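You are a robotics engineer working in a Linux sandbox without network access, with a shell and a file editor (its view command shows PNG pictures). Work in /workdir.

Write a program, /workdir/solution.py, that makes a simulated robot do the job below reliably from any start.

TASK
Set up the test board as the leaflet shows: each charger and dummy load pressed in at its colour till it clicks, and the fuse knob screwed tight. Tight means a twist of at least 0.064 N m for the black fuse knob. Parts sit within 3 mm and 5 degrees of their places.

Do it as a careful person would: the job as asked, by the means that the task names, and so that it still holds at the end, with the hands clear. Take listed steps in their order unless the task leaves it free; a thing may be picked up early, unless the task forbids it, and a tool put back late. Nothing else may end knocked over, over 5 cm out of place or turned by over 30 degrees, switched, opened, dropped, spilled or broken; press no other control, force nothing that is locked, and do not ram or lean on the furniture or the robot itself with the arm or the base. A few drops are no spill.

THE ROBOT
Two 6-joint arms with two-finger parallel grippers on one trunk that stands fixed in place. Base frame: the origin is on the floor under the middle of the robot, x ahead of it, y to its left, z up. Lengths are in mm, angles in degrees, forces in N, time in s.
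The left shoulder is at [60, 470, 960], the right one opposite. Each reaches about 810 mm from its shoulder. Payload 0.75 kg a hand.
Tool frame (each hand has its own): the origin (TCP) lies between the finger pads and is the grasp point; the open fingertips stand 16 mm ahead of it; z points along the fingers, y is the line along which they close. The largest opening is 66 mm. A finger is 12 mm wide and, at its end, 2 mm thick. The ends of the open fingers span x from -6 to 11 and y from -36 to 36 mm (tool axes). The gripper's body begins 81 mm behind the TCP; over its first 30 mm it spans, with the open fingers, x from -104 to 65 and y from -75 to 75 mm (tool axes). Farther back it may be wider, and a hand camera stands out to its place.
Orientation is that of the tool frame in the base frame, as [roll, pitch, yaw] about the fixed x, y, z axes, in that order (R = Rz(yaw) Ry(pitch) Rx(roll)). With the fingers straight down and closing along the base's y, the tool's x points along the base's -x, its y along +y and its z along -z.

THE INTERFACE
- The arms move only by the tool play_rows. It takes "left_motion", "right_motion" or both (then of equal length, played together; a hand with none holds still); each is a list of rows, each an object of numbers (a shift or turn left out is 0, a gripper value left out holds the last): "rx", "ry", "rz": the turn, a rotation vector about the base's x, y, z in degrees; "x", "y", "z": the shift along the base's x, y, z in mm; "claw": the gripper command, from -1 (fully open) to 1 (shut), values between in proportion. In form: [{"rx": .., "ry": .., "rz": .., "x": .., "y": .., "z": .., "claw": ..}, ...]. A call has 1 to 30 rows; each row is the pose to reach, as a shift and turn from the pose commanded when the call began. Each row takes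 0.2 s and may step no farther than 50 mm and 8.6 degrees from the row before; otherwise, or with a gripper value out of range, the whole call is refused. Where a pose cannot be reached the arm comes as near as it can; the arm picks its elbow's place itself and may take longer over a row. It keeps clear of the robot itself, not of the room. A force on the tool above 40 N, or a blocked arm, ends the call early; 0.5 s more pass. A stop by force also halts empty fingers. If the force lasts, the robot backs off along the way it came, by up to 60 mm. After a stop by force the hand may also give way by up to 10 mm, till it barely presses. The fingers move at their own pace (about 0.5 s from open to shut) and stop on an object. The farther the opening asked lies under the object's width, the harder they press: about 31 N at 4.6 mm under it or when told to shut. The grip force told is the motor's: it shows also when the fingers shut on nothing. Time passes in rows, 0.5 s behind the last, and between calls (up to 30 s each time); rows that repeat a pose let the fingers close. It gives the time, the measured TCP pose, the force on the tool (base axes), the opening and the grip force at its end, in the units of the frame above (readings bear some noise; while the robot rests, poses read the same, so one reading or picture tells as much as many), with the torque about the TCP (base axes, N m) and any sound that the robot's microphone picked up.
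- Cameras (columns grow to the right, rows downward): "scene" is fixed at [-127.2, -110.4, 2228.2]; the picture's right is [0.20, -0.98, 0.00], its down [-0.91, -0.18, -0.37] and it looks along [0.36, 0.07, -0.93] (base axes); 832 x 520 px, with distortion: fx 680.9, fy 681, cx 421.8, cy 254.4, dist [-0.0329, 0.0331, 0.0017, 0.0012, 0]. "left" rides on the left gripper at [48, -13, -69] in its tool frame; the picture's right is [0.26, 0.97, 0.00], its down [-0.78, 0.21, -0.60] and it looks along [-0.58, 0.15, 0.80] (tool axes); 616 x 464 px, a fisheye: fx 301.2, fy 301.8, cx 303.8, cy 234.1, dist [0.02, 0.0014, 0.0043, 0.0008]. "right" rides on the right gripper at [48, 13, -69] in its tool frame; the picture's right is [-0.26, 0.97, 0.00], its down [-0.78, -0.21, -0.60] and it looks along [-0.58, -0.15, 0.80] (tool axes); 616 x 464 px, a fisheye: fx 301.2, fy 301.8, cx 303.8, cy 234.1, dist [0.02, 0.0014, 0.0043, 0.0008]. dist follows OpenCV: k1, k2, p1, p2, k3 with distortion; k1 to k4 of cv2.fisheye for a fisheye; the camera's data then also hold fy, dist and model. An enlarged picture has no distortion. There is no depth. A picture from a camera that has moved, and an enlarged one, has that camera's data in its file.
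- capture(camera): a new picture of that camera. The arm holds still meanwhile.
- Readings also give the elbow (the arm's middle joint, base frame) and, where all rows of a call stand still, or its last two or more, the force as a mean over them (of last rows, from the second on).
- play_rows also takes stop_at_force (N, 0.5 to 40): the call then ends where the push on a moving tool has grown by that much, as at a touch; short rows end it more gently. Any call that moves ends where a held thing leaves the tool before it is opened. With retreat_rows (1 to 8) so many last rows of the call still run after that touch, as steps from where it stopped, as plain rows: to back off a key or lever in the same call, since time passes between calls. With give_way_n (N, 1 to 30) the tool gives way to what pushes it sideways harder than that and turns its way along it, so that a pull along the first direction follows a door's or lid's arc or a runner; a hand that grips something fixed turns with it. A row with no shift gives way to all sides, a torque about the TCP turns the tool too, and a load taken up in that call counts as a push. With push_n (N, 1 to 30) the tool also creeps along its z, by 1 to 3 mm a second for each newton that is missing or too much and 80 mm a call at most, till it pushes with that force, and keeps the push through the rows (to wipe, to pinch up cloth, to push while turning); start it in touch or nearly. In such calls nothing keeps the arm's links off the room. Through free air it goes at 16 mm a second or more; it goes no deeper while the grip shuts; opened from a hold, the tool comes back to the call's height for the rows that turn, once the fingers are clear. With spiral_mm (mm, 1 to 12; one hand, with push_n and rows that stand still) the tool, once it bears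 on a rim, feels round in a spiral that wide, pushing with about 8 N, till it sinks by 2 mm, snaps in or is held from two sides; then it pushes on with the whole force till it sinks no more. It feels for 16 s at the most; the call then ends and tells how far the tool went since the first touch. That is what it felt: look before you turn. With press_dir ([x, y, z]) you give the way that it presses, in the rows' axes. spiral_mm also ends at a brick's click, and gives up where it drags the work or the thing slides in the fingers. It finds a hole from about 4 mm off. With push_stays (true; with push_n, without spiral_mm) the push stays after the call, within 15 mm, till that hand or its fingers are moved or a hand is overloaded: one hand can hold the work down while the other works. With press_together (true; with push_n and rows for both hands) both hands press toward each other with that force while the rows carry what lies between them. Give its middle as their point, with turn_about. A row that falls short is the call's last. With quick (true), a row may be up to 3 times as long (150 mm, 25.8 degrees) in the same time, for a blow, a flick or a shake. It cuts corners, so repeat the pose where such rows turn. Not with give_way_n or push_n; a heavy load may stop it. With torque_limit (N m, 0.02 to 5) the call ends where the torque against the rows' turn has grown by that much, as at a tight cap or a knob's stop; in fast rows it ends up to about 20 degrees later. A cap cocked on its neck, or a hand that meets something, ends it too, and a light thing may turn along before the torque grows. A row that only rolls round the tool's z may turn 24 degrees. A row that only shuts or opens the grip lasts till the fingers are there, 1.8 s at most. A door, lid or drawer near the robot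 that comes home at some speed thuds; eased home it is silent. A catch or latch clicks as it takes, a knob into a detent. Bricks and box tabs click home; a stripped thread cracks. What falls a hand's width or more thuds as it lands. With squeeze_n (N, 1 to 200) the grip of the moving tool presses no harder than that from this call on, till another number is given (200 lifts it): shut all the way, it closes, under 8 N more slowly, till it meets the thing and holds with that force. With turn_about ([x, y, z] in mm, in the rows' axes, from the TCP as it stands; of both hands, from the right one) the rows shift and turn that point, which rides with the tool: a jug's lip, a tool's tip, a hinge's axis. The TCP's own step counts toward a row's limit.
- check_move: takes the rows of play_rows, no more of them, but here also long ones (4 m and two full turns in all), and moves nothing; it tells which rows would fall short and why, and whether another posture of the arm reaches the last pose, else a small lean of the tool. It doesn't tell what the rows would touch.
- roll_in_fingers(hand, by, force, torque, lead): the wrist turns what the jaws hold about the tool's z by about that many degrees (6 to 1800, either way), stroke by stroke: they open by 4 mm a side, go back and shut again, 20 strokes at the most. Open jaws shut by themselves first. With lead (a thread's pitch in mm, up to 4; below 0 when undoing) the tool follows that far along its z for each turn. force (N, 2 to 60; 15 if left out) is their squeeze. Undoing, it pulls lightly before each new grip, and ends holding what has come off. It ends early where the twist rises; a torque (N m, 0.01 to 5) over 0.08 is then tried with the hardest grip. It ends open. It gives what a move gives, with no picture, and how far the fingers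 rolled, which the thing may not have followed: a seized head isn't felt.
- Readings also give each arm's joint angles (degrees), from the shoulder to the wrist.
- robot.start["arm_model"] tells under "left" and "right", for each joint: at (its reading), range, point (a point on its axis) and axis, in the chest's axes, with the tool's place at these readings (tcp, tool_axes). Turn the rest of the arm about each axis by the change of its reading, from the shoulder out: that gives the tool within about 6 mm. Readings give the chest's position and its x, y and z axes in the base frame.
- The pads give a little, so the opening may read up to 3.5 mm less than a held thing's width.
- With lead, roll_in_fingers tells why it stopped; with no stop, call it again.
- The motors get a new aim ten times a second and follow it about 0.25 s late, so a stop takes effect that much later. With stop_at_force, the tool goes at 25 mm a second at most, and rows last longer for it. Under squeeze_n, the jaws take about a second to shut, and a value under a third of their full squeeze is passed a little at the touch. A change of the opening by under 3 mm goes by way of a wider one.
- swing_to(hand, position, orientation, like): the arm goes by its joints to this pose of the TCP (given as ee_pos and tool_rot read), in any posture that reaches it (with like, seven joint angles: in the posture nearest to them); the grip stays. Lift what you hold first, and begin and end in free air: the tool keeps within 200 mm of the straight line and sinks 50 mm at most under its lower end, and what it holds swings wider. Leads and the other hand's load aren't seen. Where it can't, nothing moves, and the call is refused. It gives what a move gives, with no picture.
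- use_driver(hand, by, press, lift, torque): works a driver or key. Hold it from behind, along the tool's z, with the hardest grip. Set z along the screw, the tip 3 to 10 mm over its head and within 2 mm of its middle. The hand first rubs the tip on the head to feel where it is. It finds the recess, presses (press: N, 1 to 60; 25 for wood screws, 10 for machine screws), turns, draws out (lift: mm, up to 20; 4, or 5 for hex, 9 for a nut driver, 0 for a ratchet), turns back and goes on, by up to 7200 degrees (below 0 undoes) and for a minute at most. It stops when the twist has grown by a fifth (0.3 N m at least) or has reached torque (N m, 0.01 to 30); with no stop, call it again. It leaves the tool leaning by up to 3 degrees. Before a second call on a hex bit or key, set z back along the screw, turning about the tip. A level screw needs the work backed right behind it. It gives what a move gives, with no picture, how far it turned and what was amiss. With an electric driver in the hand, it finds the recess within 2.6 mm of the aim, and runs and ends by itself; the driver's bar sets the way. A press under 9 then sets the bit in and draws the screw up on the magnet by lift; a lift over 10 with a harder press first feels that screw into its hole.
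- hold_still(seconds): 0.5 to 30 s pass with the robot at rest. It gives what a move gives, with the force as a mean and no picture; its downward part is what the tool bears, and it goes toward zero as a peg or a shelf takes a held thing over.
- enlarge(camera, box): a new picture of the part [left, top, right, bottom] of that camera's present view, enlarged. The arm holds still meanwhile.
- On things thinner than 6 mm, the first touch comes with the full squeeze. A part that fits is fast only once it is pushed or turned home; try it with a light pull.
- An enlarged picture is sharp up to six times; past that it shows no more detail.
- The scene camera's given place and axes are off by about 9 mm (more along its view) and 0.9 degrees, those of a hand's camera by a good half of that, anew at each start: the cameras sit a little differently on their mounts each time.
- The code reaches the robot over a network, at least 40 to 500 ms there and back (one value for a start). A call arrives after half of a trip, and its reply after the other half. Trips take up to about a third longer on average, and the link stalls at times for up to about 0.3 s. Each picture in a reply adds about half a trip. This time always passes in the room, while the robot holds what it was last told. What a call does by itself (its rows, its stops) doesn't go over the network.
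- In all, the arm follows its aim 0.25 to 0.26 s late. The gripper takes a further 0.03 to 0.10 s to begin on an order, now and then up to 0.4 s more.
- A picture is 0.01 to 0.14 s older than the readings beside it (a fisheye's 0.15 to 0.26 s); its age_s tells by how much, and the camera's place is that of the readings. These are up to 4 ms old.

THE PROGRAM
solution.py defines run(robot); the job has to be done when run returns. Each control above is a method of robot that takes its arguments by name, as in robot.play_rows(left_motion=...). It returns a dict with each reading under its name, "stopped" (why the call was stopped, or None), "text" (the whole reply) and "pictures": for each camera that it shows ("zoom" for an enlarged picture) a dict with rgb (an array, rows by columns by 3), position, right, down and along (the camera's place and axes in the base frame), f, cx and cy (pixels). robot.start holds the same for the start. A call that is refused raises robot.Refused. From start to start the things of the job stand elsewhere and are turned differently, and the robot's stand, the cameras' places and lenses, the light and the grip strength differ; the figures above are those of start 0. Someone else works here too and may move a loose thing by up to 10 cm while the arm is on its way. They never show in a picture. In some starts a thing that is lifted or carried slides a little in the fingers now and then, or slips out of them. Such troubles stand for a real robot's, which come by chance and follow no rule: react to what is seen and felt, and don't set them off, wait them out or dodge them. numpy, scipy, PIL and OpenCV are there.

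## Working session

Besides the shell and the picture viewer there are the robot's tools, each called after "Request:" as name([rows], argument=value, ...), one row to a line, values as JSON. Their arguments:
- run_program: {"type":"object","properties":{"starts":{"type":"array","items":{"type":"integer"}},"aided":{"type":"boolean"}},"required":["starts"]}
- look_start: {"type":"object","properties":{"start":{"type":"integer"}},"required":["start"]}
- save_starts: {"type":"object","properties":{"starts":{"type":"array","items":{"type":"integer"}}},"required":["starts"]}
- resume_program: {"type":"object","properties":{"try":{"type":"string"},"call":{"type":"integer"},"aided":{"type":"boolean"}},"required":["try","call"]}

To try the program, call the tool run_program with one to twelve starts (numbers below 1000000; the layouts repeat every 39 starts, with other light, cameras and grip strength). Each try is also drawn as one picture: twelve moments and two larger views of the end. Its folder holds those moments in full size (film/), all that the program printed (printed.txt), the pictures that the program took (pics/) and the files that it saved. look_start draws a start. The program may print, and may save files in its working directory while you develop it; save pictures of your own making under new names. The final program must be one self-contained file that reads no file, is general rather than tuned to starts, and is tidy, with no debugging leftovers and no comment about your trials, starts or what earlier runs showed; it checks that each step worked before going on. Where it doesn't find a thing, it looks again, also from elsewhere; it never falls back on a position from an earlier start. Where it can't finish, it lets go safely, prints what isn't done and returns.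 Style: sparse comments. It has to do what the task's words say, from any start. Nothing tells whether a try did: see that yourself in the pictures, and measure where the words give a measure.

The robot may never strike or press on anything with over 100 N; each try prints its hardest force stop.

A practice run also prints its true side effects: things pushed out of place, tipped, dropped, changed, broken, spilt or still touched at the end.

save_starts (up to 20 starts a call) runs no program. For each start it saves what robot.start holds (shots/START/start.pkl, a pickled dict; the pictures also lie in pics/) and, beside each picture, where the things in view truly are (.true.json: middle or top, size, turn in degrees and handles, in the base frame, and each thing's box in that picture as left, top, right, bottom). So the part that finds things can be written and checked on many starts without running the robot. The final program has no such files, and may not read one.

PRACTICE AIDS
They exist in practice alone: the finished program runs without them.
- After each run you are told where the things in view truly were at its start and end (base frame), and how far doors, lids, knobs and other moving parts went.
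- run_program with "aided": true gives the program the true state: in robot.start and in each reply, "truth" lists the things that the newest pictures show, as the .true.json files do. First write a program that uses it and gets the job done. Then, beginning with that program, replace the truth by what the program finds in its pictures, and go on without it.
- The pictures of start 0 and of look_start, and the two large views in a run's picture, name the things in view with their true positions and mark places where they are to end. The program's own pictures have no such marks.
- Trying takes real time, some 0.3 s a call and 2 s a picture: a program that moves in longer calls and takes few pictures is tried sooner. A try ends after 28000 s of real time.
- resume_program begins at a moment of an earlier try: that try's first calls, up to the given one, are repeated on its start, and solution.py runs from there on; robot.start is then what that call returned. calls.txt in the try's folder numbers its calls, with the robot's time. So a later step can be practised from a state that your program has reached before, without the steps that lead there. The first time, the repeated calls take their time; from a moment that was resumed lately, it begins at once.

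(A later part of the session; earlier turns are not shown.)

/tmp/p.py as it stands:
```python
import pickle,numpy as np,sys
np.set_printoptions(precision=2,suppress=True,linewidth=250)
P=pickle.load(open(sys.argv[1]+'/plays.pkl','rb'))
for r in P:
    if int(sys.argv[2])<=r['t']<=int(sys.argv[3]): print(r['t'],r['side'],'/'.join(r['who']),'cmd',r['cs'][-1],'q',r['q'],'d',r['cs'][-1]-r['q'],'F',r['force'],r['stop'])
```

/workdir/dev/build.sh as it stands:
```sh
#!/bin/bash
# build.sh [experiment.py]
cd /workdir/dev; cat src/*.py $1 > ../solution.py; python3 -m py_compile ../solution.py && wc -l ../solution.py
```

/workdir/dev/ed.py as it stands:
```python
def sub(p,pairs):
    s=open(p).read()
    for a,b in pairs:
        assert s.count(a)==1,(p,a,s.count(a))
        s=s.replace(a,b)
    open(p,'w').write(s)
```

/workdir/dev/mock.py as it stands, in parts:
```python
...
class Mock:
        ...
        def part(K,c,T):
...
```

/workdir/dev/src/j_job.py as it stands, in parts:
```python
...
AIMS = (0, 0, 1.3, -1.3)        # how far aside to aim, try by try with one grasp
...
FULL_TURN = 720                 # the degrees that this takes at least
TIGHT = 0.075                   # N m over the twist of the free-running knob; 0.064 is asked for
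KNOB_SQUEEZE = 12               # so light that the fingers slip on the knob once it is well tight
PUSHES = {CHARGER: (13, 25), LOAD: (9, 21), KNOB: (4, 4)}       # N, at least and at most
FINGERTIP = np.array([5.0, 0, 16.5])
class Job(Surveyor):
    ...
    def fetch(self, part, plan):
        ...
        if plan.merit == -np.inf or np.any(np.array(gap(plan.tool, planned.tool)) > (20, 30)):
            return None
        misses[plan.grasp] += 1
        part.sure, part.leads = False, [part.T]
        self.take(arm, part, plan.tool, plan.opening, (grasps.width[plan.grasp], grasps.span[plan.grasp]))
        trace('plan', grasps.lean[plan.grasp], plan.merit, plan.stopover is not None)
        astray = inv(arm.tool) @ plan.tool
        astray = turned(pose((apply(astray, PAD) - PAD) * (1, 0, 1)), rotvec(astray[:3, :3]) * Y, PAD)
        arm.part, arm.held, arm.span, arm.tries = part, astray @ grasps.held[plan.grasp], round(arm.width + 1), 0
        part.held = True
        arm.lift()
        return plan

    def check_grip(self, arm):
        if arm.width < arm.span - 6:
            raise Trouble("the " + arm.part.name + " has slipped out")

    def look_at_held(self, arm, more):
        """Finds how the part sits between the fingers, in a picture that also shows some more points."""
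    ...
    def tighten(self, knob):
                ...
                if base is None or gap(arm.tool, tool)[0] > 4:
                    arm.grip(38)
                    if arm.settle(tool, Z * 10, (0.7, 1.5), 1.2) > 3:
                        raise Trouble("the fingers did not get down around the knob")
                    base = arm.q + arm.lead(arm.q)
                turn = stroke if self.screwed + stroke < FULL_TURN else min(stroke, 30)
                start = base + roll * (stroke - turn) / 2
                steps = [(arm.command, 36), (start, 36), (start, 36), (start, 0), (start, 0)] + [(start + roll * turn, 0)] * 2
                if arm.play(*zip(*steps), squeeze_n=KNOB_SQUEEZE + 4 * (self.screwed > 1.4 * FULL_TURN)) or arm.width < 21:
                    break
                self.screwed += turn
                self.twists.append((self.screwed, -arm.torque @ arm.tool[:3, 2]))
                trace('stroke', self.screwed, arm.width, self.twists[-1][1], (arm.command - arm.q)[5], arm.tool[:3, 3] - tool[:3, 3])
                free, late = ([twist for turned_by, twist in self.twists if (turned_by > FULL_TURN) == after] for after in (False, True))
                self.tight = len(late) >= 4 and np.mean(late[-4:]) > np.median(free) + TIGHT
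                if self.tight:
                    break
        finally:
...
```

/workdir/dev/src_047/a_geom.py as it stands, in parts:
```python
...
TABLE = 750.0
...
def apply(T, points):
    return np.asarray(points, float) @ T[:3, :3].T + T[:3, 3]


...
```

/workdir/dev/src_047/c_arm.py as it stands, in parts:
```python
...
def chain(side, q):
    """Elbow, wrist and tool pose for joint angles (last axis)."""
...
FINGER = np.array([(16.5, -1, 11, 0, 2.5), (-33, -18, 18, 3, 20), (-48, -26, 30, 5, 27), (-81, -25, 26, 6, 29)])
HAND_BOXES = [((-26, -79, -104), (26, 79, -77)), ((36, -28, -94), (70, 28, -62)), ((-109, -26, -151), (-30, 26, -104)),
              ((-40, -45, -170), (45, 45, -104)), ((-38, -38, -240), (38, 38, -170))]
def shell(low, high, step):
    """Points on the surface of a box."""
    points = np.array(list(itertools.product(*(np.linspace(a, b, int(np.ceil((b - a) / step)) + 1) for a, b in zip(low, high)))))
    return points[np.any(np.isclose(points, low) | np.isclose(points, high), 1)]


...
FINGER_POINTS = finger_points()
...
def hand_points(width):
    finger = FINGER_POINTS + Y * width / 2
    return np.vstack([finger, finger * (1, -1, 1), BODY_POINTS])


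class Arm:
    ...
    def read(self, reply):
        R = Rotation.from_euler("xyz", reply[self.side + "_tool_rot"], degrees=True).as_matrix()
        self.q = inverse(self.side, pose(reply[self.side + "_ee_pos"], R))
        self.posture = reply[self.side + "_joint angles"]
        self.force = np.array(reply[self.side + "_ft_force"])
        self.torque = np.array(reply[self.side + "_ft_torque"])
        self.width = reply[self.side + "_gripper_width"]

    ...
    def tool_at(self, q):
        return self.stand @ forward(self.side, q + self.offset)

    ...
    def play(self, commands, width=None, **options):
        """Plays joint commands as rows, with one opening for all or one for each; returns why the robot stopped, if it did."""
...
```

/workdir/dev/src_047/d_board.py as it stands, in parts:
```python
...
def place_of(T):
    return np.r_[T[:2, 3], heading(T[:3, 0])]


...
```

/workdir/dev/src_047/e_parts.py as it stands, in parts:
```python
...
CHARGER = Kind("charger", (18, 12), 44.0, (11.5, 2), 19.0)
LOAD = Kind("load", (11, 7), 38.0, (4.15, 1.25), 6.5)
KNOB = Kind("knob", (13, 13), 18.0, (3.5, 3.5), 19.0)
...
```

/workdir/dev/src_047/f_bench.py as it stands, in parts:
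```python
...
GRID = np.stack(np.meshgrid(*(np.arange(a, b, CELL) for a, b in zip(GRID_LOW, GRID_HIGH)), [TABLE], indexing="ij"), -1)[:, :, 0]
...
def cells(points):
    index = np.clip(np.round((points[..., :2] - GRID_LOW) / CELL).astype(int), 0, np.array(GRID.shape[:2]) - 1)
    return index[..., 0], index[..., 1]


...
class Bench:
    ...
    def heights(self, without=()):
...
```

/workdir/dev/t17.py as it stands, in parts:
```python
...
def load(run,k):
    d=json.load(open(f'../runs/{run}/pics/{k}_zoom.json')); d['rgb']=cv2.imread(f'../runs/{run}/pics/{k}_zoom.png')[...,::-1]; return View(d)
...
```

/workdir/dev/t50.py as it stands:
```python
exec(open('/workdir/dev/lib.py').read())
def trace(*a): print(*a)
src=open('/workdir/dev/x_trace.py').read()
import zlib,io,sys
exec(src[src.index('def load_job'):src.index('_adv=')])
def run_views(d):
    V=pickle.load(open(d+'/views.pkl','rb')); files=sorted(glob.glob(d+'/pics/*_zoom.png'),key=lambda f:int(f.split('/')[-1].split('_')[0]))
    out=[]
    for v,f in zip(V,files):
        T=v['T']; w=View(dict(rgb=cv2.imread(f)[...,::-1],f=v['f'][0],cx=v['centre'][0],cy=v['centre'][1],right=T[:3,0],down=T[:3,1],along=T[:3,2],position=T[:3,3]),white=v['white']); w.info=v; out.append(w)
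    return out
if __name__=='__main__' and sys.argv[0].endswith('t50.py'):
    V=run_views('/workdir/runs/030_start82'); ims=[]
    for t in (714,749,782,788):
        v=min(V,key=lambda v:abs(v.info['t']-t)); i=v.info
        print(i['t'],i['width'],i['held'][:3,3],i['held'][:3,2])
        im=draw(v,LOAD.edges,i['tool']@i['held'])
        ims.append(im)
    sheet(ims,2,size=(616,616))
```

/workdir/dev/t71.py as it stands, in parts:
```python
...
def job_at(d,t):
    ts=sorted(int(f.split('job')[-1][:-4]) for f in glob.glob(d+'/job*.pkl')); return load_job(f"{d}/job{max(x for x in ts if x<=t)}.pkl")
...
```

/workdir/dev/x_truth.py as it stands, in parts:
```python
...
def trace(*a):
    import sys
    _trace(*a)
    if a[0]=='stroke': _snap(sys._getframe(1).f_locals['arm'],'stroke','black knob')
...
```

```bash
cd /workdir/dev; ./build.sh x_trace.py; cat > t107.py <<'E'
exec(open('/workdir/dev/t71.py').read().split("if sys.argv[0]")[0])
d='/workdir/runs/'+sys.argv[1]
P=pickle.load(open(d+'/plays.pkl','rb'))
for i,r in enumerate(P[:-1]):
    if 'take' in r['who'] and 'recover' in P[i+1]['who']:
        job=job_at(d,r['t']); arm=job.arms[r['side']=='right']
        e,w,T=chain(arm.side,r['q']); T=arm.tool_at(r['q'])
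        pts=apply(T,hand_points(50)); nf=2*len(FINGER_POINTS)
        print(r['t'],r['side'],'q',r['q'].round(),'tcp',T[:3,3].round(),'z',T[:3,2],'y',T[:3,1],'wrist',w.round(),'elbow',e.round(),'low finger',pts[:nf,2].min().round(1),'low body',pts[nf:][pts[nf:,2].argmin()].round(),'F',r['force'], 'board',place_of(job.bench.board))
print(TABLE)
E
python3 t107.py 048_start268; python3 t107.py 047_start268; ls ../runs/048_start268 ../runs/048_start268/film
```

```text
2202 ../solution.py
355 right q [ 65.  61.  50.  26.  36. 142.] tcp [294. 168. 779.] z [ 0.01  0.59 -0.81] y [ 1.   -0.03 -0.01] wrist [302.  47. 944.] elbow [ 183. -206. 1053.] low finger 764.9 low body [316.  18. 799.] F [ -5.2 -10.3  14.2] board [439.29   6.78 166.04]
390 right q [ 65.  61.  50.  26.  36. 142.] tcp [293. 169. 779.] z [ 0.    0.58 -0.81] y [ 1.   -0.02 -0.01] wrist [302.  48. 944.] elbow [ 184. -206. 1052.] low finger 764.8 low body [317.  19. 799.] F [2.9 8.5 7.6] board [439.29   6.78 166.04]
423 right q [ 65.  60.  52.  25.  35. 143.] tcp [293. 168. 780.] z [ 0.02  0.59 -0.81] y [ 1.   -0.03  0.01] wrist [298.  46. 945.] elbow [ 182. -206. 1056.] low finger 765.5 low body [262.  20. 799.] F [ -5.3 -10.2  10.5] board [439.29   6.78 166.04]
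458 right q [ 65.  61.  51.  27.  35. 141.] tcp [293. 168. 780.] z [ 0.    0.59 -0.8 ] y [ 1.   -0.02 -0.01] wrist [303.  45. 944.] elbow [ 184. -207. 1055.] low finger 766.0 low body [317.  18. 799.] F [-0.3  0.  15.4] board [439.29   6.78 166.04]
519 right q [ 66.  61.  50.  23.  35. 148.] tcp [285. 175. 779.] z [ 0.03  0.59 -0.81] y [ 1.   -0.06 -0.01] wrist [289.  54. 945.] elbow [ 177. -203. 1052.] low finger 765.1 low body [302.  24. 799.] F [ 2.9  4.8 13.2] board [439.29   6.78 166.04]
557 right q [ 66.  61.  51.  25.  34. 146.] tcp [284. 176. 781.] z [ 0.02  0.6  -0.8 ] y [ 1.   -0.06 -0.01] wrist [290.  52. 944.] elbow [ 177. -204. 1054.] low finger 766.6 low body [302.  25. 799.] F [ -6.  -11.8  16.9] board [439.29   6.78 166.04]
595 right q [ 66.  61.  49.  25.  36. 146.] tcp [284. 175. 779.] z [ 0.01  0.59 -0.81] y [ 1.   -0.05 -0.02] wrist [292.  53. 944.] elbow [ 178. -203. 1051.] low finger 764.9 low body [303.  25. 799.] F [ -6.6 -13.   14.7] board [439.29   6.78 166.04]
630 right q [ 66.  61.  50.  23.  35. 147.] tcp [284. 175. 780.] z [ 0.03  0.59 -0.81] y [ 1.   -0.06 -0.01] wrist [289.  54. 944.] elbow [ 177. -203. 1052.] low finger 765.4 low body [301.  25. 799.] F [ -7.2 -14.7  13.1] board [439.29   6.78 166.04]
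750.0
363 right q [  69.   62.   47.   -6.   34. -165.] tcp [314. 174. 779.] z [ 0.29  0.51 -0.81] y [ 0.87 -0.49 -0.  ] wrist [267.  68. 944.] elbow [ 165. -196. 1045.] low finger 765.2 low body [263.  31. 799.] F [ 0.1 -2.8 11.1] board [437.27   5.52 166.05]
750.0
../runs/048_start268:
calls.txt
film
film.png
job144.pkl
job223.pkl
job265.pkl
job307.pkl
job332.pkl
job360.pkl
job395.pkl
job428.pkl
job463.pkl
job496.pkl
job524.pkl
job562.pkl
job600.pkl
job634.pkl
job671.pkl
job720.pkl
job758.pkl
job795.pkl
job81.pkl
job829.pkl
job866.pkl
job903.pkl
pics
plays.pkl
printed.txt
solution.py
trace.txt
views.pkl

../runs/048_start268/film:
00_0s.png
01_48s.png
02_104s.png
03_151s.png
04_209s.png
05_292s.png
06_451s.png
07_618s.png
08_763s.png
09_892s.png
10_1105s.png
11_1231s.png
```

```bash
cd /workdir/dev; cat > t108.py <<'E'
exec(open('/workdir/dev/t71.py').read().split("if sys.argv[0]")[0])
from multiprocessing import Pool
B=[shell(l,h,6) for l,h in HAND_BOXES]
def one(d):
    out=[]
    try: P=pickle.load(open(d+'/plays.pkl','rb'))
    except Exception: return out
    for i,r in enumerate(P[:-1]):
        n=P[i+1]['who']
        if 'take' in r['who'] and r['who'][0]=='follow' and ('recover' in n or n[0]=='grip'):
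            try: job=job_at(d,r['t'])
            except Exception as e: continue
            arm=job.arms[r['side']=='right']; T=arm.tool_at(r['q'])
            b=job.bench; b.ground=np.full(GRID.shape[:2],TABLE,np.float32); H=b.heights()
            cl=[]
            for pts in B:
                w=apply(T,pts); c=w[:,2]-H[cells(w)]; cl.append((c.min(),pts[c.argmin()],w[c.argmin()]))
            k=int(np.argmin([c[0] for c in cl]))
            if cl[k][0]<12 or 'recover' in n: out.append(f"{d[-12:]} {r['t']} {r['side']} {'FAIL' if 'recover' in n else 'ok  '} box {k} clear {cl[k][0]:.1f} at {cl[k][1].round()} z {cl[k][2][2]:.0f} up-in-tool {T[2,:3]} Fz {r['force'][2]}")
    return out
ds=sorted(x for g in sys.argv[1:] for x in glob.glob('/workdir/runs/'+g))
for o in Pool(8).map(one,ds):
    for l in o: print(l)
E
nproc; time python3 t108.py '037_*' '040_*' '045_*' '046_*' '047_*' '048_*'
```

```text
2
037_start196 329 left ok   box 2 clear 5.9 at [-109.  -26. -104.] z 756 up-in-tool [ 0.75  0.   -0.66] Fz 3.8
037_start196 458 left ok   box 2 clear 4.1 at [-109.   26. -104.] z 754 up-in-tool [ 0.75 -0.   -0.66] Fz 2.8
037_start198 348 right ok   box 2 clear 6.7 at [-109.  -26. -104.] z 757 up-in-tool [ 0.75  0.   -0.66] Fz 1.4
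037_start198 550 left FAIL box 2 clear 58.3 at [-109.  -26. -104.] z 808 up-in-tool [ 0.58  0.01 -0.81] Fz 2.0
037_start198 588 left FAIL box 2 clear 23.0 at [-109.   26. -104.] z 773 up-in-tool [ 0.75 -0.04 -0.66] Fz 3.9
037_start198 620 left FAIL box 2 clear 47.0 at [-109.   26. -104.] z 797 up-in-tool [ 0.59 -0.   -0.81] Fz 2.2
037_start200 203 left ok   box 2 clear 4.7 at [-109.  -26. -104.] z 800 up-in-tool [ 0.57  0.01 -0.82] Fz 8.7
037_start201 411 left ok   box 2 clear 4.9 at [-109.  -26. -104.] z 781 up-in-tool [ 0.67  0.   -0.74] Fz -0.4
040_start204 629 right ok   box 2 clear 7.8 at [-109.   26. -104.] z 758 up-in-tool [ 0.75 -0.   -0.66] Fz 0.2
040_start205 315 left ok   box 1 clear 6.1 at [ 70. -28. -83.] z 845 up-in-tool [-0.56 -0.   -0.83] Fz -2.6
040_start205 622 left ok   box 2 clear 6.1 at [-109.   26. -104.] z 756 up-in-tool [ 0.75 -0.   -0.66] Fz 3.0
040_start207 548 left ok   box 2 clear 7.6 at [-109.   26. -104.] z 758 up-in-tool [ 0.75 -0.01 -0.66] Fz -2.2
040_start207 687 left ok   box 2 clear 5.2 at [-109.  -26. -104.] z 755 up-in-tool [ 0.76  0.   -0.65] Fz 2.6
040_start212 412 left ok   box 2 clear 5.6 at [-109.   26. -104.] z 756 up-in-tool [ 0.75 -0.   -0.66] Fz -0.7
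040_start212 566 left ok   box 2 clear 5.8 at [-109.  -26. -104.] z 756 up-in-tool [ 0.75  0.   -0.66] Fz 5.1
040_start212 714 left ok   box 2 clear 4.8 at [-109.  -26. -104.] z 755 up-in-tool [ 0.76  0.   -0.65] Fz -5.6
040_start213 536 left ok   box 2 clear 7.0 at [-109.   26. -104.] z 783 up-in-tool [ 0.66 -0.   -0.75] Fz 0.1
040_start213 914 right ok   box 1 clear 9.8 at [ 70.  28. -62.] z 787 up-in-tool [-0.82 -0.   -0.58] Fz -1.9
040_start214 213 left ok   box 2 clear 3.6 at [-109.   26. -104.] z 799 up-in-tool [ 0.57 -0.   -0.82] Fz 5.0
040_start214 340 left ok   box 2 clear -1.0 at [-109.   20. -104.] z 794 up-in-tool [ 0.57 -0.   -0.82] Fz -0.8
040_start214 720 left ok   box 2 clear 7.0 at [-109.  -26. -104.] z 757 up-in-tool [ 0.75  0.   -0.66] Fz 3.5
040_start216 513 left ok   box 2 clear 10.4 at [ -98.  -20. -104.] z 784 up-in-tool [ 0.67 -0.   -0.74] Fz 3.3
040_start216 818 left ok   box 2 clear 7.3 at [-109.  -26. -104.] z 757 up-in-tool [ 0.75  0.   -0.66] Fz 3.8
040_start216 1280 right ok   box 1 clear 9.6 at [ 70. -28. -62.] z 786 up-in-tool [-0.58  0.01 -0.82] Fz -1.1
046_start226 136 left ok   box 2 clear 4.7 at [-109.  -26. -104.] z 800 up-in-tool [ 0.56  0.01 -0.83] Fz 1.2
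046_start226 367 left ok   box 2 clear 5.7 at [-109.   26. -104.] z 756 up-in-tool [ 0.75 -0.   -0.66] Fz -4.8
046_start226 434 left ok   box 2 clear 6.4 at [-109.   26. -104.] z 756 up-in-tool [ 0.76 -0.   -0.66] Fz 3.1
046_start227 396 right ok   box 2 clear 1.2 at [-109.   26. -104.] z 796 up-in-tool [ 0.58  0.   -0.82] Fz 2.7
046_start227 439 left ok   box 2 clear 4.9 at [-109.   26. -104.] z 800 up-in-tool [ 0.57 -0.   -0.82] Fz 2.5
046_start227 475 left ok   box 2 clear 11.7 at [-109.   26. -104.] z 762 up-in-tool [ 0.75 -0.   -0.66] Fz 3.0
046_start227 629 right ok   box 2 clear 5.9 at [-109.  -26. -104.] z 756 up-in-tool [ 0.76  0.   -0.65] Fz 1.6
046_start228 342 left ok   box 2 clear 4.9 at [-109.   26. -104.] z 755 up-in-tool [ 0.76 -0.   -0.65] Fz 3.3
046_start230 367 right ok   box 2 clear 8.0 at [-109.  -26. -104.] z 758 up-in-tool [ 0.75  0.   -0.66] Fz 2.6
046_start230 585 right ok   box 1 clear 2.6 at [ 70.  22. -62.] z 779 up-in-tool [-0.74  0.01 -0.67] Fz 3.6
046_start231 158 left ok   box 2 clear 3.2 at [-109.  -26. -104.] z 798 up-in-tool [ 0.57  0.01 -0.82] Fz 9.9
046_start231 435 right ok   box 2 clear 3.4 at [-109.  -26. -104.] z 798 up-in-tool [ 0.58  0.   -0.82] Fz 7.1
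046_start232 363 left ok   box 2 clear 6.5 at [-109.   26. -104.] z 757 up-in-tool [ 0.76 -0.   -0.65] Fz 2.8
046_start248 375 left ok   box 2 clear 7.4 at [-109.  -26. -104.] z 757 up-in-tool [ 0.75  0.   -0.66] Fz -0.1
046_start248 550 left ok   box 1 clear 1.5 at [ 70. -28. -62.] z 751 up-in-tool [-0.83  0.   -0.56] Fz 4.3
046_start248 618 right ok   box 2 clear 5.7 at [-109.  -26. -104.] z 756 up-in-tool [ 0.76  0.01 -0.65] Fz 2.4
047_start242 366 left ok   box 2 clear 3.7 at [-109.   26. -104.] z 780 up-in-tool [ 0.67 -0.01 -0.74] Fz 3.4
047_start249 313 right ok   box 2 clear 10.1 at [ -86.   26. -104.] z 805 up-in-tool [ 0.58 -0.01 -0.82] Fz 0.4
047_start249 461 right ok   box 2 clear 2.6 at [-109.   26. -104.] z 753 up-in-tool [ 0.76 -0.01 -0.65] Fz -1.2
047_start249 899 right ok   box 1 clear 6.6 at [ 70. -28. -62.] z 783 up-in-tool [-0.57  0.   -0.82] Fz 4.4
047_start249 944 left ok   box 2 clear 8.4 at [-109.  -26. -104.] z 758 up-in-tool [ 0.74  0.   -0.67] Fz -3.0
047_start255 422 left ok   box 2 clear 6.8 at [-109.   26. -104.] z 757 up-in-tool [ 0.75 -0.   -0.66] Fz 3.5
047_start255 676 right ok   box 1 clear 11.4 at [ 70. -28. -62.] z 787 up-in-tool [-0.58  0.01 -0.82] Fz -0.7
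047_start260 471 left ok   box 1 clear 4.7 at [ 70.  28. -62.] z 781 up-in-tool [-0.68 -0.   -0.74] Fz 0.1
047_start263 466 left ok   box 2 clear 6.3 at [-109.   26. -104.] z 756 up-in-tool [ 0.76 -0.   -0.65] Fz 1.9
047_start268 363 right FAIL box 2 clear 4.4 at [-109.   26. -104.] z 799 up-in-tool [ 0.59 -0.   -0.81] Fz 11.1
047_start268 408 right ok   box 2 clear 4.2 at [-109.   14. -104.] z 799 up-in-tool [ 0.58  0.   -0.81] Fz 11.3
048_start260 542 left ok   box 1 clear 5.1 at [ 70.  28. -62.] z 781 up-in-tool [-0.67 -0.01 -0.74] Fz -0.7
048_start263 382 left ok   box 2 clear 4.5 at [-109.  -26. -104.] z 754 up-in-tool [ 0.76  0.   -0.65] Fz 3.0
048_start263 463 right ok   box 2 clear 4.1 at [-109.   26. -104.] z 799 up-in-tool [ 0.58 -0.   -0.82] Fz 10.6
048_start268 355 right FAIL box 2 clear 4.2 at [-109.   26. -104.] z 799 up-in-tool [ 0.59 -0.01 -0.81] Fz 14.2
048_start268 390 right FAIL box 2 clear 4.4 at [-109.   26. -104.] z 799 up-in-tool [ 0.58 -0.01 -0.81] Fz 7.6
048_start268 423 right FAIL box 2 clear 4.5 at [-109.  -26. -104.] z 799 up-in-tool [ 0.59  0.01 -0.81] Fz 10.5
048_start268 458 right FAIL box 2 clear 3.9 at [-109.   26. -104.] z 799 up-in-tool [ 0.59 -0.01 -0.8 ] Fz 15.4
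048_start268 519 right FAIL box 2 clear 4.4 at [-109.   26. -104.] z 799 up-in-tool [ 0.59 -0.01 -0.81] Fz 13.2
048_start268 557 right FAIL box 2 clear 3.7 at [-109.   26. -104.] z 799 up-in-tool [ 0.6  -0.01 -0.8 ] Fz 16.9
048_start268 595 right FAIL box 2 clear 3.7 at [-109.   26. -104.] z 799 up-in-tool [ 0.59 -0.02 -0.81] Fz 14.7
048_start268 630 right FAIL box 2 clear 4.1 at [-109.   26. -104.] z 799 up-in-tool [ 0.59 -0.01 -0.81] Fz 13.1
048_start270 142 left ok   box 2 clear 3.3 at [-109.  -26. -104.] z 798 up-in-tool [ 0.57  0.01 -0.82] Fz 0.8
048_start271 423 left ok   box 2 clear 7.0 at [-109.   26. -104.] z 757 up-in-tool [ 0.75 -0.   -0.66] Fz 3.5
048_start272 282 left ok   box 2 clear 7.8 at [-109.  -26. -104.] z 758 up-in-tool [ 0.75  0.01 -0.66] Fz -0.8
048_start272 374 left ok   box 2 clear 7.1 at [-109.   26. -104.] z 757 up-in-tool [ 0.75 -0.01 -0.66] Fz -2.2
048_start273 514 left ok   box 2 clear 7.4 at [-109.  -26. -104.] z 757 up-in-tool [ 0.76  0.   -0.66] Fz 3.9
real	0m5.588s
user	0m9.887s
sys	0m0.796s
```

```bash
cd /workdir; awk '$1>=625 && $1<=700' runs/048_start272/trace.txt | cut -c1-170; echo; awk '$1>=760 && $1<=860' runs/048_start272/trace.txt | cut -c1-170; echo; grep -B4 -A6 "did not close" runs/048_start260/trace.txt | cut -c1-170; cat runs/048*/printed.txt | sort | uniq -c
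```

```text
628 held blue load 0.90 131 [ 0.38 0.41 -0.98] [ 0.16 -0.07 0.38]
628 seat 0.93 108 [-0.75 1.74 -0.99] [-0.98 0.2 0.18]
631 hover 0.59 [0.09 0.27 4.14] [ 51.2 48.02 57.38 18.42 39.51 -30.98]
632 in [-0.15 0.59 0.32]
634 down 6.50 [0.03 2.3 0.13]
639 pressed 21 False
639 home False [0.39 1.61 0.09]
639 TROUBLE the blue load did not go home
645 --- advance wall 1057 cpu 36
646 held blue load 0.89 129 [-0.03 0.41 0.29] [-0.08 -0.1 0.35]
646 seat 0.93 102 [-1.22 1.89 -1.39] [-0.75 0.52 0.18]
649 hover 0.86 [0.32 0.25 4.36] [ 50.9 48.01 57.5 19.82 39.58 -32.24]
650 in [ 0.23 -1.25 -3.28]
651 down 6.50 [-0.06 -0.58 -4.87]
653 SOUND ['heard: snap']
653 pressed 9 True
653 home True [ 0.59 -0.67 -6.08]
653 TRUTH click blue_dummy_load [447.0, 84.0, 855.0] yaw -21.00 tilt 1 [833.0, 877.0] {}
655 pressed 8 True
655 firm [ 0.85 -0.84 -6.2 ] [-0.47 0.38 0.31] [ 2.4 3.1 24.7]
655 TRUTH firm blue_dummy_load [446.0, 83.0, 855.0] yaw -21.00 tilt 1 [833.0, 877.0] {}
659 SOUND ['heard: pop']
661 TRUTH free blue_dummy_load [446.0, 83.0, 855.0] yaw -21.00 tilt 0 [833.0, 877.0] {}
672 shows red load 0.87 125 [-0.36 0.69 1.59]
672 shows white charger 0.96 161 [ 0.05 -0.13 0.01]
672 shows blue load 0.92 122 [0.78 1.65 3.49]
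672 shows yellow load 0.91 121 [-0.31 -0.39 -0.1 ]
672 shows green load 0.79 104 [-0.09 -0.44 -0.06]
684 SOUND ['heard: snap']
684 pressed 13 True
687 --- advance wall 1114 cpu 37
695 refined white load True (2.28 1.62)

762 TROUBLE the black knob has slipped out
767 --- advance wall 1221 cpu 39
772 SOUND ['heard: thud']
781 refined black knob True (3.47 0.33)
791 gripped black knob right 0.82 24.40 (26 26) [ 34.2 28.89 107.74 0.18 45.19 -95.63]
791 plan 90 23.08 True
800 held black knob 0.70 81 [ 0.53 0.3 -0.02] [ 0. 0.19 -0.06]
809 --- advance wall 1270 cpu 41
820 refined black knob True (2.72 0.70)
831 gripped black knob left 0.66 24.50 (26 26) [ -62.95 56.21 64.7 -48. 24.54 -117.25]
831 plan 48 7.84 False
842 held black knob 0.70 93 [-0.79 0.18 1.3 ] [ 1.06 -2.37 -1.08]
842 seat 1.00 95 [ 1.41 -0.31 0.95] [0.01 0.11 0.06]
855 hover 1.19 [-2.44 1.23 5.04] [-36.13 12.21 135.97 -89.65 34.73 134.95]
857 in [ 0.12 -0.62 -3.32]
858 down 8 [-0.87 -0.99 -7.02]

320 held white charger 0.90 138 [0.37 0.25 0.47] [ 0.26 -0.28 -0.19]
328 --- advance wall 546 cpu 25
340 refined white charger True (1.27 0.23)
348 gripped white charger right 0.30 0.30 (36 36) [ 60.11 50.25 73.82 35.84 27.44 127.17]
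349 TROUBLE the fingers did not close on the white charger
354 --- advance wall 573 cpu 26
380 refined white charger True (2.09 0.26)
391 gripped white charger right 0.75 35.00 (36 36) [ 63.11 58.95 60.02 41.12 25.23 125.98]
391 plan 48 7.81 False
404 held white charger 0.92 134 [ 2.2 -0.16 -0.33] [ 0.08 0.13 -0.39]
404 seat 1.00 155 [-0.13 -0.08 -0.34] [ 0.48 0. -0.1 ]
      8 The board is set up.
      1 Trying again: the black knob has slipped out
      1 Trying again: the blue charger did not find its hole
      1 Trying again: the blue load did not go home
      1 Trying again: the fingers did not close on the white charger
      8 Trying again: the fingers did not get down around the red charger
      3 Trying again: the green charger did not find its hole
      1 Trying again: the green load did not find its hole
      1 Trying again: the knob did not get tight
      1 Trying again: the yellow charger did not find its hole
      2 Trying again: the yellow load did not go home
```

```bash
cd /workdir; for l in click firm free; do for k in charger load; do echo -n "$l $k: "; grep -h "TRUTH $l .*_$k" runs/048*/trace.txt | sed 's/.*tilt \([0-9]*\).*/\1/' | sort | uniq -c | tr '\n' ';'; echo; done; done; grep -h "^[0-9]* firm" runs/048*/trace.txt | sed 's/.*\[//; s/\]//' | awk '{print sqrt($1*$1+$2*$2+$3*$3)}' | sort -n | tail -8; grep -h "pressed" runs/048*/trace.txt | awk '{print $3,$4}' | sort | uniq -c
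```

```text
click charger:      12 0;     21 1;      7 2;
click load:      16 0;     22 1;      2 2;
firm charger:      26 0;     11 1;      1 2;
firm load:      22 0;     17 1;      1 2;
free charger:      37 0;      3 1;
free load:      39 0;      1 1;
30.6899
31.0654
31.1098
31.1724
31.1849
31.5065
31.9114
33.5561
     39 13 True
     14 18 True
      3 21 False
      1 21 True
      1 25 True
      8 4 False
     78 8 True
     40 9 True
```

```bash
cd /workdir; awk '$1>=725 && $1<=782' runs/048_start272/trace.txt | cut -c1-170; python3 - <<'E'
import pickle
V=pickle.load(open('/workdir/runs/048_start272/views.pkl','rb'))
print([(v['t'],v['side'],v['width']) for v in V if 730<v['t']<800])
E
python3 /tmp/p.py runs/048_start272 745 782 | cut -c1-220
```

```text
729 TRUTH free white_dummy_load [502.0, 61.0, 855.0] yaw -22.00 tilt 0 [833.0, 877.0] {}
729 --- advance wall 1179 cpu 38
729 cost now 9.00
735 refined black knob True (5.20 1.59)
747 gripped black knob right 0.93 29.80 (26 35) [ 22.33 65.98 41.02 -20.85 46.35 -143.2 ]
747 plan 125 14.68 True
762 TROUBLE the black knob has slipped out
767 --- advance wall 1221 cpu 39
772 SOUND ['heard: thud']
781 refined black knob True (3.47 0.33)
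[(735, 'right', 65.8), (762, 'right', 24.2), (772, 'right', 66.2), (774, 'right', 66.2), (781, 'right', 66.2)]
745 right follow/go/settle/take cmd [  22.39   64.63   39.65  -20.85   46.53 -143.51] q [  22.32   66.04   40.99  -21.1    46.33 -142.93] d [ 0.07 -1.41 -1.34  0.25  0.19 -0.58] F [-8.9 -3.7 -0.8] None
747 right grip/take/fetch/advance cmd [  22.39   64.63   39.65  -20.85   46.53 -143.51] q [  22.33   65.98   41.02  -20.85   46.35 -143.2 ] d [ 0.06 -1.35 -1.38 -0.    0.18 -0.32] F [-2.  -0.6  0.7] None
749 right follow/go/lift/fetch cmd [  22.38   58.46   39.19  -18.85   51.62 -146.4 ] q [  22.33   60.9    40.22  -18.86   51.61 -146.17] d [ 0.05 -2.44 -1.03  0.01  0.   -0.23] F [ 0.4  0.6 -4.8] None
762 right follow/go/travel/lay_down cmd [ 34.7   26.88 105.2   44.59  56.45  58.65] q [ 34.38  28.66 105.25  44.55  56.32  57.86] d [ 0.32 -1.77 -0.05  0.03  0.13  0.79] F [ 6.6  4.4 -4.7] None
763 right grip/recover/_rc/work cmd [ 34.7   26.88 105.2   44.59  56.45  58.65] q [ 34.36  28.67 105.26  44.63  56.41  57.88] d [ 0.34 -1.78 -0.05 -0.04  0.04  0.77] F [ 7.1  4.1 -3.8] None
764 right follow/recover/_rc/work cmd [ 34.47  25.26 104.03  43.41  57.76  59.98] q [ 34.38  26.98 105.04  43.68  57.54  59.03] d [ 0.1  -1.72 -1.01 -0.27  0.22  0.95] F [ 1.   0.1 -5.9] None
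766 right follow/recover/_rc/work cmd [ 34.46  23.05 103.5   42.18  59.79  62.19] q [ 34.37  24.97 104.27  42.48  59.61  61.35] d [ 0.1  -1.91 -0.77 -0.3   0.17  0.84] F [-0.6 -0.8 -6.3] None
767 right follow/recover/_rc/work cmd [ 34.45  20.2  102.43  40.63  62.76  65.19] q [ 34.34  22.01 103.13  40.77  62.81  64.7 ] d [ 0.11 -1.81 -0.7  -0.14 -0.06  0.49] F [ 0.3 -0.6 -5.6] None
772 right follow/go/travel/overlook cmd [ 48.01  -3.25  76.77   5.2  108.75  -1.23] q [ 47.54  -2.07  77.91   5.58 108.54  -0.98] d [ 0.46 -1.18 -1.14 -0.38  0.21 -0.25] F [ 1.7 -0.1 -4.2] None
774 right follow/go/travel/overlook cmd [26.96 25.03 73.2   9.85 96.83 16.95] q [26.89 25.6  73.35  9.63 97.41 16.72] d [ 0.07 -0.57 -0.16  0.22 -0.58  0.23] F [-8.9 -5.7 -1.6] None
781 right follow/go/travel/fetch cmd [ 34.25  13.55 100.81   0.64  65.55 -96.72] q [ 33.89  14.97 101.17   0.91  65.55 -96.32] d [ 0.36 -1.42 -0.37 -0.27  0.   -0.41] F [ 8.   5.1 -1.3] None
```

```bash
cd /workdir; python3 - <<'E'
import glob,re,pickle
n=0
for f in sorted(glob.glob('runs/0[34]*/trace.txt')):
    try: V=pickle.load(open(f.replace('trace.txt','views.pkl'),'rb'))
    except Exception: V=[]
    for l in open(f):
        m=re.match(r'(\d+) gripped (\w+ \w+) (\w+) ([\d.]+) ([\d.]+) \((\d+) (\d+)\)',l)
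        if m:
            n+=1; t,name,side,miss,w,a,b=m.groups()
            if float(w)>int(a)+0.5 or int(a)-4.5<float(w)<int(a)-2.5: print(f[5:17],t,name,w,a,b,'next',[v['width'] for v in V if v['t']>int(t)][:2])
print(n)
E
grep -c "slipped out" runs/04[0678]*/trace.txt runs/037*/trace.txt | grep -v ":0"; grep "thud" runs/04[0678]*/trace.txt runs/037*/trace.txt
```

```text
036_start194 746 black knob 29.40 26 35 next [29.4, 65.6]
037_start197 517 blue charger 38.70 36 59 next [38.7, 65.5]
048_start272 747 black knob 29.80 26 35 next [24.2, 66.2]
712
runs/048_start272/trace.txt:1
runs/048_start272/trace.txt:772 SOUND ['heard: thud']
```

```bash
cd /workdir/dev; cp -r src src_048; PYTHONPATH=. python3 - <<'E'
from ed import sub
sub('src/c_arm.py',[("((-109, -26, -151), (-30, 26, -104))","((-105, -26, -151), (-30, 26, -95))")])
sub('src/j_job.py',[
("TIGHT = 0.075                   # N m over","TIGHT = 0.09                    # N m over"),
("KNOB_SQUEEZE = 12               # so light that the fingers slip on the knob once it is well tight",
 "KNOB_SQUEEZES = (12, 22, 30)    # N: to run the knob in, to tighten it till the fingers slip, and if they slip too soon"),
("PUSHES = {CHARGER: (13, 25), LOAD: (9, 21), KNOB: (4, 4)}       #","PUSHES = {CHARGER: (21, 25), LOAD: (17, 21), KNOB: (4, 4)}      #"),
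("""        arm.part, arm.held, arm.span, arm.tries = part, astray @ grasps.held[plan.grasp], round(arm.width + 1), 0
        part.held = True
""","""        arm.part, arm.held, arm.tries, part.held = part, astray @ grasps.held[plan.grasp], 0, True
        arm.span = min(round(arm.width + 1), grasps.width[plan.grasp] + 2)
"""),
('" has slipped out")','" has slipped")'),
("""                if arm.width < arm.span - 6:
                    arm.part, part.held, part.sure, part.astray, part.leads = None, False, False, True, []
                    part.T[2, 3] = TABLE
""","""                if arm.width < 2.5:
                    arm.part, part.held, part.sure, part.astray, part.leads = None, False, False, True, []
                    part.T[2, 3] = TABLE
                elif arm.width < arm.span - 6:
                    arm.span, arm.tries, part.astray = round(arm.width + 1), len(AIMS), True
"""),
("""                if arm.play(*zip(*steps), squeeze_n=KNOB_SQUEEZE + 4 * (self.screwed > 1.4 * FULL_TURN)) or arm.width < 21:
""","""                squeeze = KNOB_SQUEEZES[int(self.screwed + turn > FULL_TURN) + int(self.screwed > 1.4 * FULL_TURN)]
                if arm.play(*zip(*steps), squeeze_n=squeeze) or arm.width < 21:
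"""),
])
E
grep -n "HAND_BOXES\|BODY_POINTS" src/*.py; cat m_all.sh; ls; cat build.sh
```

```text
src/c_arm.py:69:HAND_BOXES = [((-26, -79, -104), (26, 79, -77)), ((36, -28, -94), (70, 28, -62)), ((-105, -26, -151), (-30, 26, -95)),
src/c_arm.py:88:BODY_POINTS = np.vstack([shell(low, high, 18 if high[2] > -80 else 28) for low, high in HAND_BOXES])
src/c_arm.py:93:    return np.vstack([finger, finger * (1, -1, 1), BODY_POINTS])
#!/bin/bash
# m_all.sh ARGS : two mock processes
cd /workdir/dev; export OMP_NUM_THREADS=1 OPENBLAS_NUM_THREADS=1
echo "$@" | tr ' ' '\n' | xargs -P 2 -n 1 python3 m_run.py 2>&1 | sed "s/, 'The board is set up.': 1//; s/{'The board is set up.': 1}//" > /tmp/mk/all.txt; sort -n /tmp/mk/all.txt | cut -c1-330
base0.py
build.sh
cache_g0.npy
cache_g1.npy
cache_g10.npy
cache_g11.npy
cache_g12.npy
cache_g13.npy
cache_g14.npy
cache_g15.npy
cache_g16.npy
cache_g17.npy
cache_g18.npy
cache_g19.npy
cache_g2.npy
cache_g20.npy
cache_g21.npy
cache_g22.npy
cache_g23.npy
cache_g24.npy
cache_g25.npy
cache_g26.npy
cache_g27.npy
cache_g28.npy
cache_g29.npy
cache_g3.npy
cache_g30.npy
cache_g31.npy
cache_g32.npy
cache_g33.npy
cache_g34.npy
cache_g35.npy
cache_g36.npy
cache_g37.npy
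cache_g38.npy
cache_g4.npy
cache_g5.npy
cache_g6.npy
cache_g7.npy
cache_g8.npy
cache_g9.npy
ds.py
e1.py
e10.py
e11.py
e12.py
e13.py
e14.py
e15.py
e16.py
e17.py
e2.py
e3.py
e30.py
e30a.py
e30j.py
e33.py
e4.py
e40.py
e41.py
e5.py
e50.py
e6.py
e7.py
e8.py
e9.py
ed.py
kin0.py
lay.py
lib.py
m_all.sh
m_run.py
mk50.py
mock.py
o1.txt
o2.txt
oracle.py
out.sh
picsheet.py
prof.py
ps2.py
reach.py
selfc.pkl
show.py
sol_024.py
src
src_024
src_027
src_045
src_046
src_047
src_048
src_edgecue
t1.py
t10.py
t100.py
t101.py
t102.py
t103.py
t104.py
t105.py
t106.py
t107.py
t108.py
t11.py
t12.py
t13.py
t14.py
t15.py
t16.py
t17.py
t18.py
t19.py
t2.py
t20.py
t21.py
t22.py
t23.py
t24.py
t25.py
t26.py
t27.py
t28.py
t29.py
t3.py
t30.py
t31.py
t32.py
t33.py
t34.py
t35.py
t36.py
t4.py
t40.py
t41.py
t42.py
t43.py
t44.py
t4b.py
t5.py
t50.py
t51.py
t52.py
t53.py
t54.py
t55.py
t6.py
t60.py
t61.py
t62.py
t63.py
t64.py
t65.py
t66.py
t7.py
t70.py
t71.py
t72.py
t73.py
t74.py
t75.py
t8.py
t80.py
t81.py
t82.py
t83.py
t84.py
t85.py
t86.py
t9.py
t90.py
t91.py
t92.py
t93.py
t94.py
t95.py
t96.py
top.py
viz.py
x_common.py
x_drop.py
x_log.py
x_res.py
x_trace.py
x_truth.py
#!/bin/bash
# build.sh [experiment.py]
cd /workdir/dev; cat src/*.py $1 > ../solution.py; python3 -m py_compile ../solution.py && wc -l ../solution.py
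```

```bash
cd /workdir/dev; ./build.sh x_trace.py; time ./m_all.sh 34 8 22:d200 4; cat m_run.py | head -60; grep -n "squeeze\|torque" mock.py
```

```text
2205 ../solution.py
4 OK  cpu 11 t 780 pics 50 tows 3 grips 16  
8 OK  cpu 14 t 936 pics 59 tows 3 grips 17  {'seat of red load was not where it should be': 1, 'black knob could not be lined up': 2, 'black knob did not go home': 1}
22:d200 OK  cpu 14 t 736 pics 54 tows 1 grips 15  {'arm was stopped: held thing has left hand': 1}
34 OK  cpu 10 t 674 pics 48 tows 1 grips 14  {'there is no way to mount blue charger': 1}
exec(open('lib.py').read()); exec(open('mock.py').read())
import sys,traceback,os,io,contextlib
ORACLE='-r' not in sys.argv
if ORACLE: exec(open('oracle.py').read())
os.makedirs('/tmp/mk',exist_ok=True); os.chdir('/tmp/mk')
def haul(self,arm,handle,route):
    r=arm.robot; hold=inv(self.bench.board)@arm.tool; r.time+=len(route)*1.2; r.hold[arm.side]=None; n=len(r.hits)
    for p in route[1:]:
        self.bench.set_board(towed(self.bench.board,handle,p)); old=r.W['board']; new=towed(old,handle,apply(old,handle)+p-last if p is not None and 'last' in dir() else apply(old,handle)+p-route[0]); last=p
        new=turned(new,Z*r.rng.normal()*.25,apply(new,handle)); r.W['board']=new
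        for P in self.bench.mounted(): r.W['parts'][P.name][2]=new@inv(old)@r.W['parts'][P.name][2]
        arm.follow([arm.joints(self.bench.board@hold)],learn=False); r.time-=1.2
    r.quiet=0; arm.settle(self.bench.board@hold); r.hits[n:]=[h for h in r.hits[n:] if 'charger' not in h]; r.w[arm.side]=44
Job.haul=haul; Job.reseat=lambda s,a,b:None
src=open('/workdir/dev/x_trace.py').read(); R0,C0,A0,L0,K0=Arm.read,Job.recover,Job.advance,Arm.look,Arm.call
for a in [a for a in sys.argv[1:] if a[0]!='-']:
    s,*ev=a.split(':'); s=int(s); Arm.read,Job.recover,Job.advance,Arm.look,Arm.call=R0,C0,A0,L0,K0; os.makedirs(f'/tmp/mk/{s}',exist_ok=True); os.chdir(f'/tmp/mk/{s}'); os.system('rm -f *.pkl'); exec(src)
    r=Mock(s,events={int(e[1:]):dict(d='slip',s='slide')[e[0]] for e in ev}); t=time.time(); buf=io.StringIO()
    if ORACLE:
        MOCK[0]=r
        for k in SIDES: r.off[k]*=0; r.cam[k]=(r.cam[k][0],np.eye(4))
    try:
        with contextlib.redirect_stdout(buf): run(r)
    except Exception: traceback.print_exc(limit=-3)
    tr=open('trace.txt').read(); msgs=[l.replace('Trying again: ','').replace('the ','') for l in buf.getvalue().splitlines()]
    print(a,'OK ' if len(r.snapped)==10 and r.turn>735 else 'BAD',f"cpu {time.time()-t:.0f} t {r.time:.0f} pics {r.pics} tows {tr.count('found')} grips {tr.count('gripped')}",{h:r.hits.count(h) for h in set(r.hits)} or '',{m:msgs.count(m) for m in msgs} or '',flush=True)
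42:        st=pickle.load(open(f'/workdir/shots/{lay}/start.pkl','rb')); s.start=st; s.q={}; s.cmd={}; s.w={}; s.off={}; s.cam={}; s.hold={}; s.time=0; s.calls=0; s.pics=0; s.snapped=set(); s.turn=0; s.hits=[]; s.events=dict(events); s.squeeze=200; s.carried=0
54:            r[side+'_ft_force']=[0,0,0]; r[side+'_ft_torque']=[0,0,s.twist]; r[side+'_gripper_width']=s.w[side]-(1 if s.hold[side] else 0); r[side+'_grip_force']=0; r[side+'_joint angles']=[0]*7
real	0m26.043s
user	0m49.664s
sys	0m0.838s
```

```bash
cd /workdir/dev; time ./m_all.sh $(seq 0 38)
```

```text
0 OK  cpu 12 t 787 pics 53 tows 2 grips 16  {'black knob could not be lined up': 1}
1 OK  cpu 15 t 934 pics 62 tows 3 grips 18 {'black knob': 1} {'black knob could not be lined up': 3, 'black knob did not find its hole': 1}
2 OK  cpu 8 t 660 pics 45 tows 1 grips 13  
3 OK  cpu 12 t 761 pics 58 tows 1 grips 16  {'black knob did not go home': 1}
4 OK  cpu 11 t 780 pics 50 tows 3 grips 16  
5 OK  cpu 11 t 758 pics 55 tows 1 grips 15  {'black knob could not be lined up': 1}
6 OK  cpu 9 t 643 pics 47 tows 1 grips 14 {'block': 6} 
7 OK  cpu 13 t 894 pics 59 tows 2 grips 17 {'table': 21, 'block': 6} {'black knob did not go home': 2, 'black knob could not be lined up': 2, 'black knob did not find its hole': 1}
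8 OK  cpu 14 t 936 pics 59 tows 3 grips 17  {'seat of red load was not where it should be': 1, 'black knob could not be lined up': 2, 'black knob did not go home': 1}
9 OK  cpu 9 t 720 pics 51 tows 0 grips 13  {'black knob could not be lined up': 3}
10 OK  cpu 10 t 751 pics 51 tows 1 grips 14  {'black knob could not be lined up': 3}
11 OK  cpu 10 t 673 pics 49 tows 1 grips 14  
12 OK  cpu 10 t 789 pics 53 tows 1 grips 14  {'black knob could not be lined up': 4}
13 OK  cpu 10 t 667 pics 49 tows 1 grips 14  
14 OK  cpu 11 t 745 pics 51 tows 2 grips 15 {'table': 3} {'black knob could not be lined up': 1}
15 OK  cpu 12 t 811 pics 53 tows 1 grips 15  
16 OK  cpu 11 t 741 pics 57 tows 1 grips 14  {'black knob could not be lined up': 1, 'black knob keeps shifting between fingers': 2}
17 OK  cpu 12 t 774 pics 57 tows 1 grips 16  {'black knob did not go home': 1}
18 BAD cpu 14 t 672 pics 48 tows 1 grips 14  {'black knob did not go home': 1, 'knob is out of reach': 11, 'Not done: knob is not tight': 1}
19 OK  cpu 10 t 679 pics 49 tows 1 grips 14  
20 OK  cpu 13 t 754 pics 52 tows 1 grips 15  
21 OK  cpu 13 t 805 pics 56 tows 1 grips 15  {'black knob did not go home': 4, 'black knob did not find its hole': 1}
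22 BAD cpu 11 t 812 pics 55 tows 1 grips 13  {'knob did not get tight': 12, 'Not done: knob is not tight': 1}
23 OK  cpu 11 t 665 pics 49 tows 1 grips 14  
24 OK  cpu 12 t 709 pics 51 tows 1 grips 15  
25 OK  cpu 10 t 708 pics 50 tows 0 grips 13  {'black knob could not be lined up': 3}
26 OK  cpu 14 t 833 pics 54 tows 3 grips 17  
27 OK  cpu 10 t 615 pics 45 tows 1 grips 13  
28 OK  cpu 9 t 631 pics 46 tows 1 grips 13  {'seat of red load was not where it should be': 1}
29 OK  cpu 15 t 735 pics 51 tows 3 grips 16 {'clutter': 14} {'there is no way to mount blue charger': 2}
30 OK  cpu 14 t 784 pics 55 tows 1 grips 15  {'black knob did not go home': 1, 'black knob could not be lined up': 1, 'black knob did not find its hole': 1}
31 OK  cpu 12 t 674 pics 50 tows 1 grips 14  
32 OK  cpu 16 t 852 pics 61 tows 2 grips 18  
33 OK  cpu 13 t 744 pics 52 tows 1 grips 14  {'black knob could not be lined up': 3}
34 OK  cpu 12 t 674 pics 48 tows 1 grips 14  {'there is no way to mount blue charger': 1}
35 OK  cpu 11 t 688 pics 48 tows 1 grips 14 {'table': 7} 
36 OK  cpu 13 t 726 pics 52 tows 1 grips 15  
37 OK  cpu 11 t 713 pics 48 tows 1 grips 13  {'black knob could not be lined up': 3}
38 OK  cpu 14 t 720 pics 54 tows 1 grips 15 {'table': 8} {'black knob could not be lined up': 1}
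real	4m6.296s
user	7m39.007s
sys	0m9.098s
```

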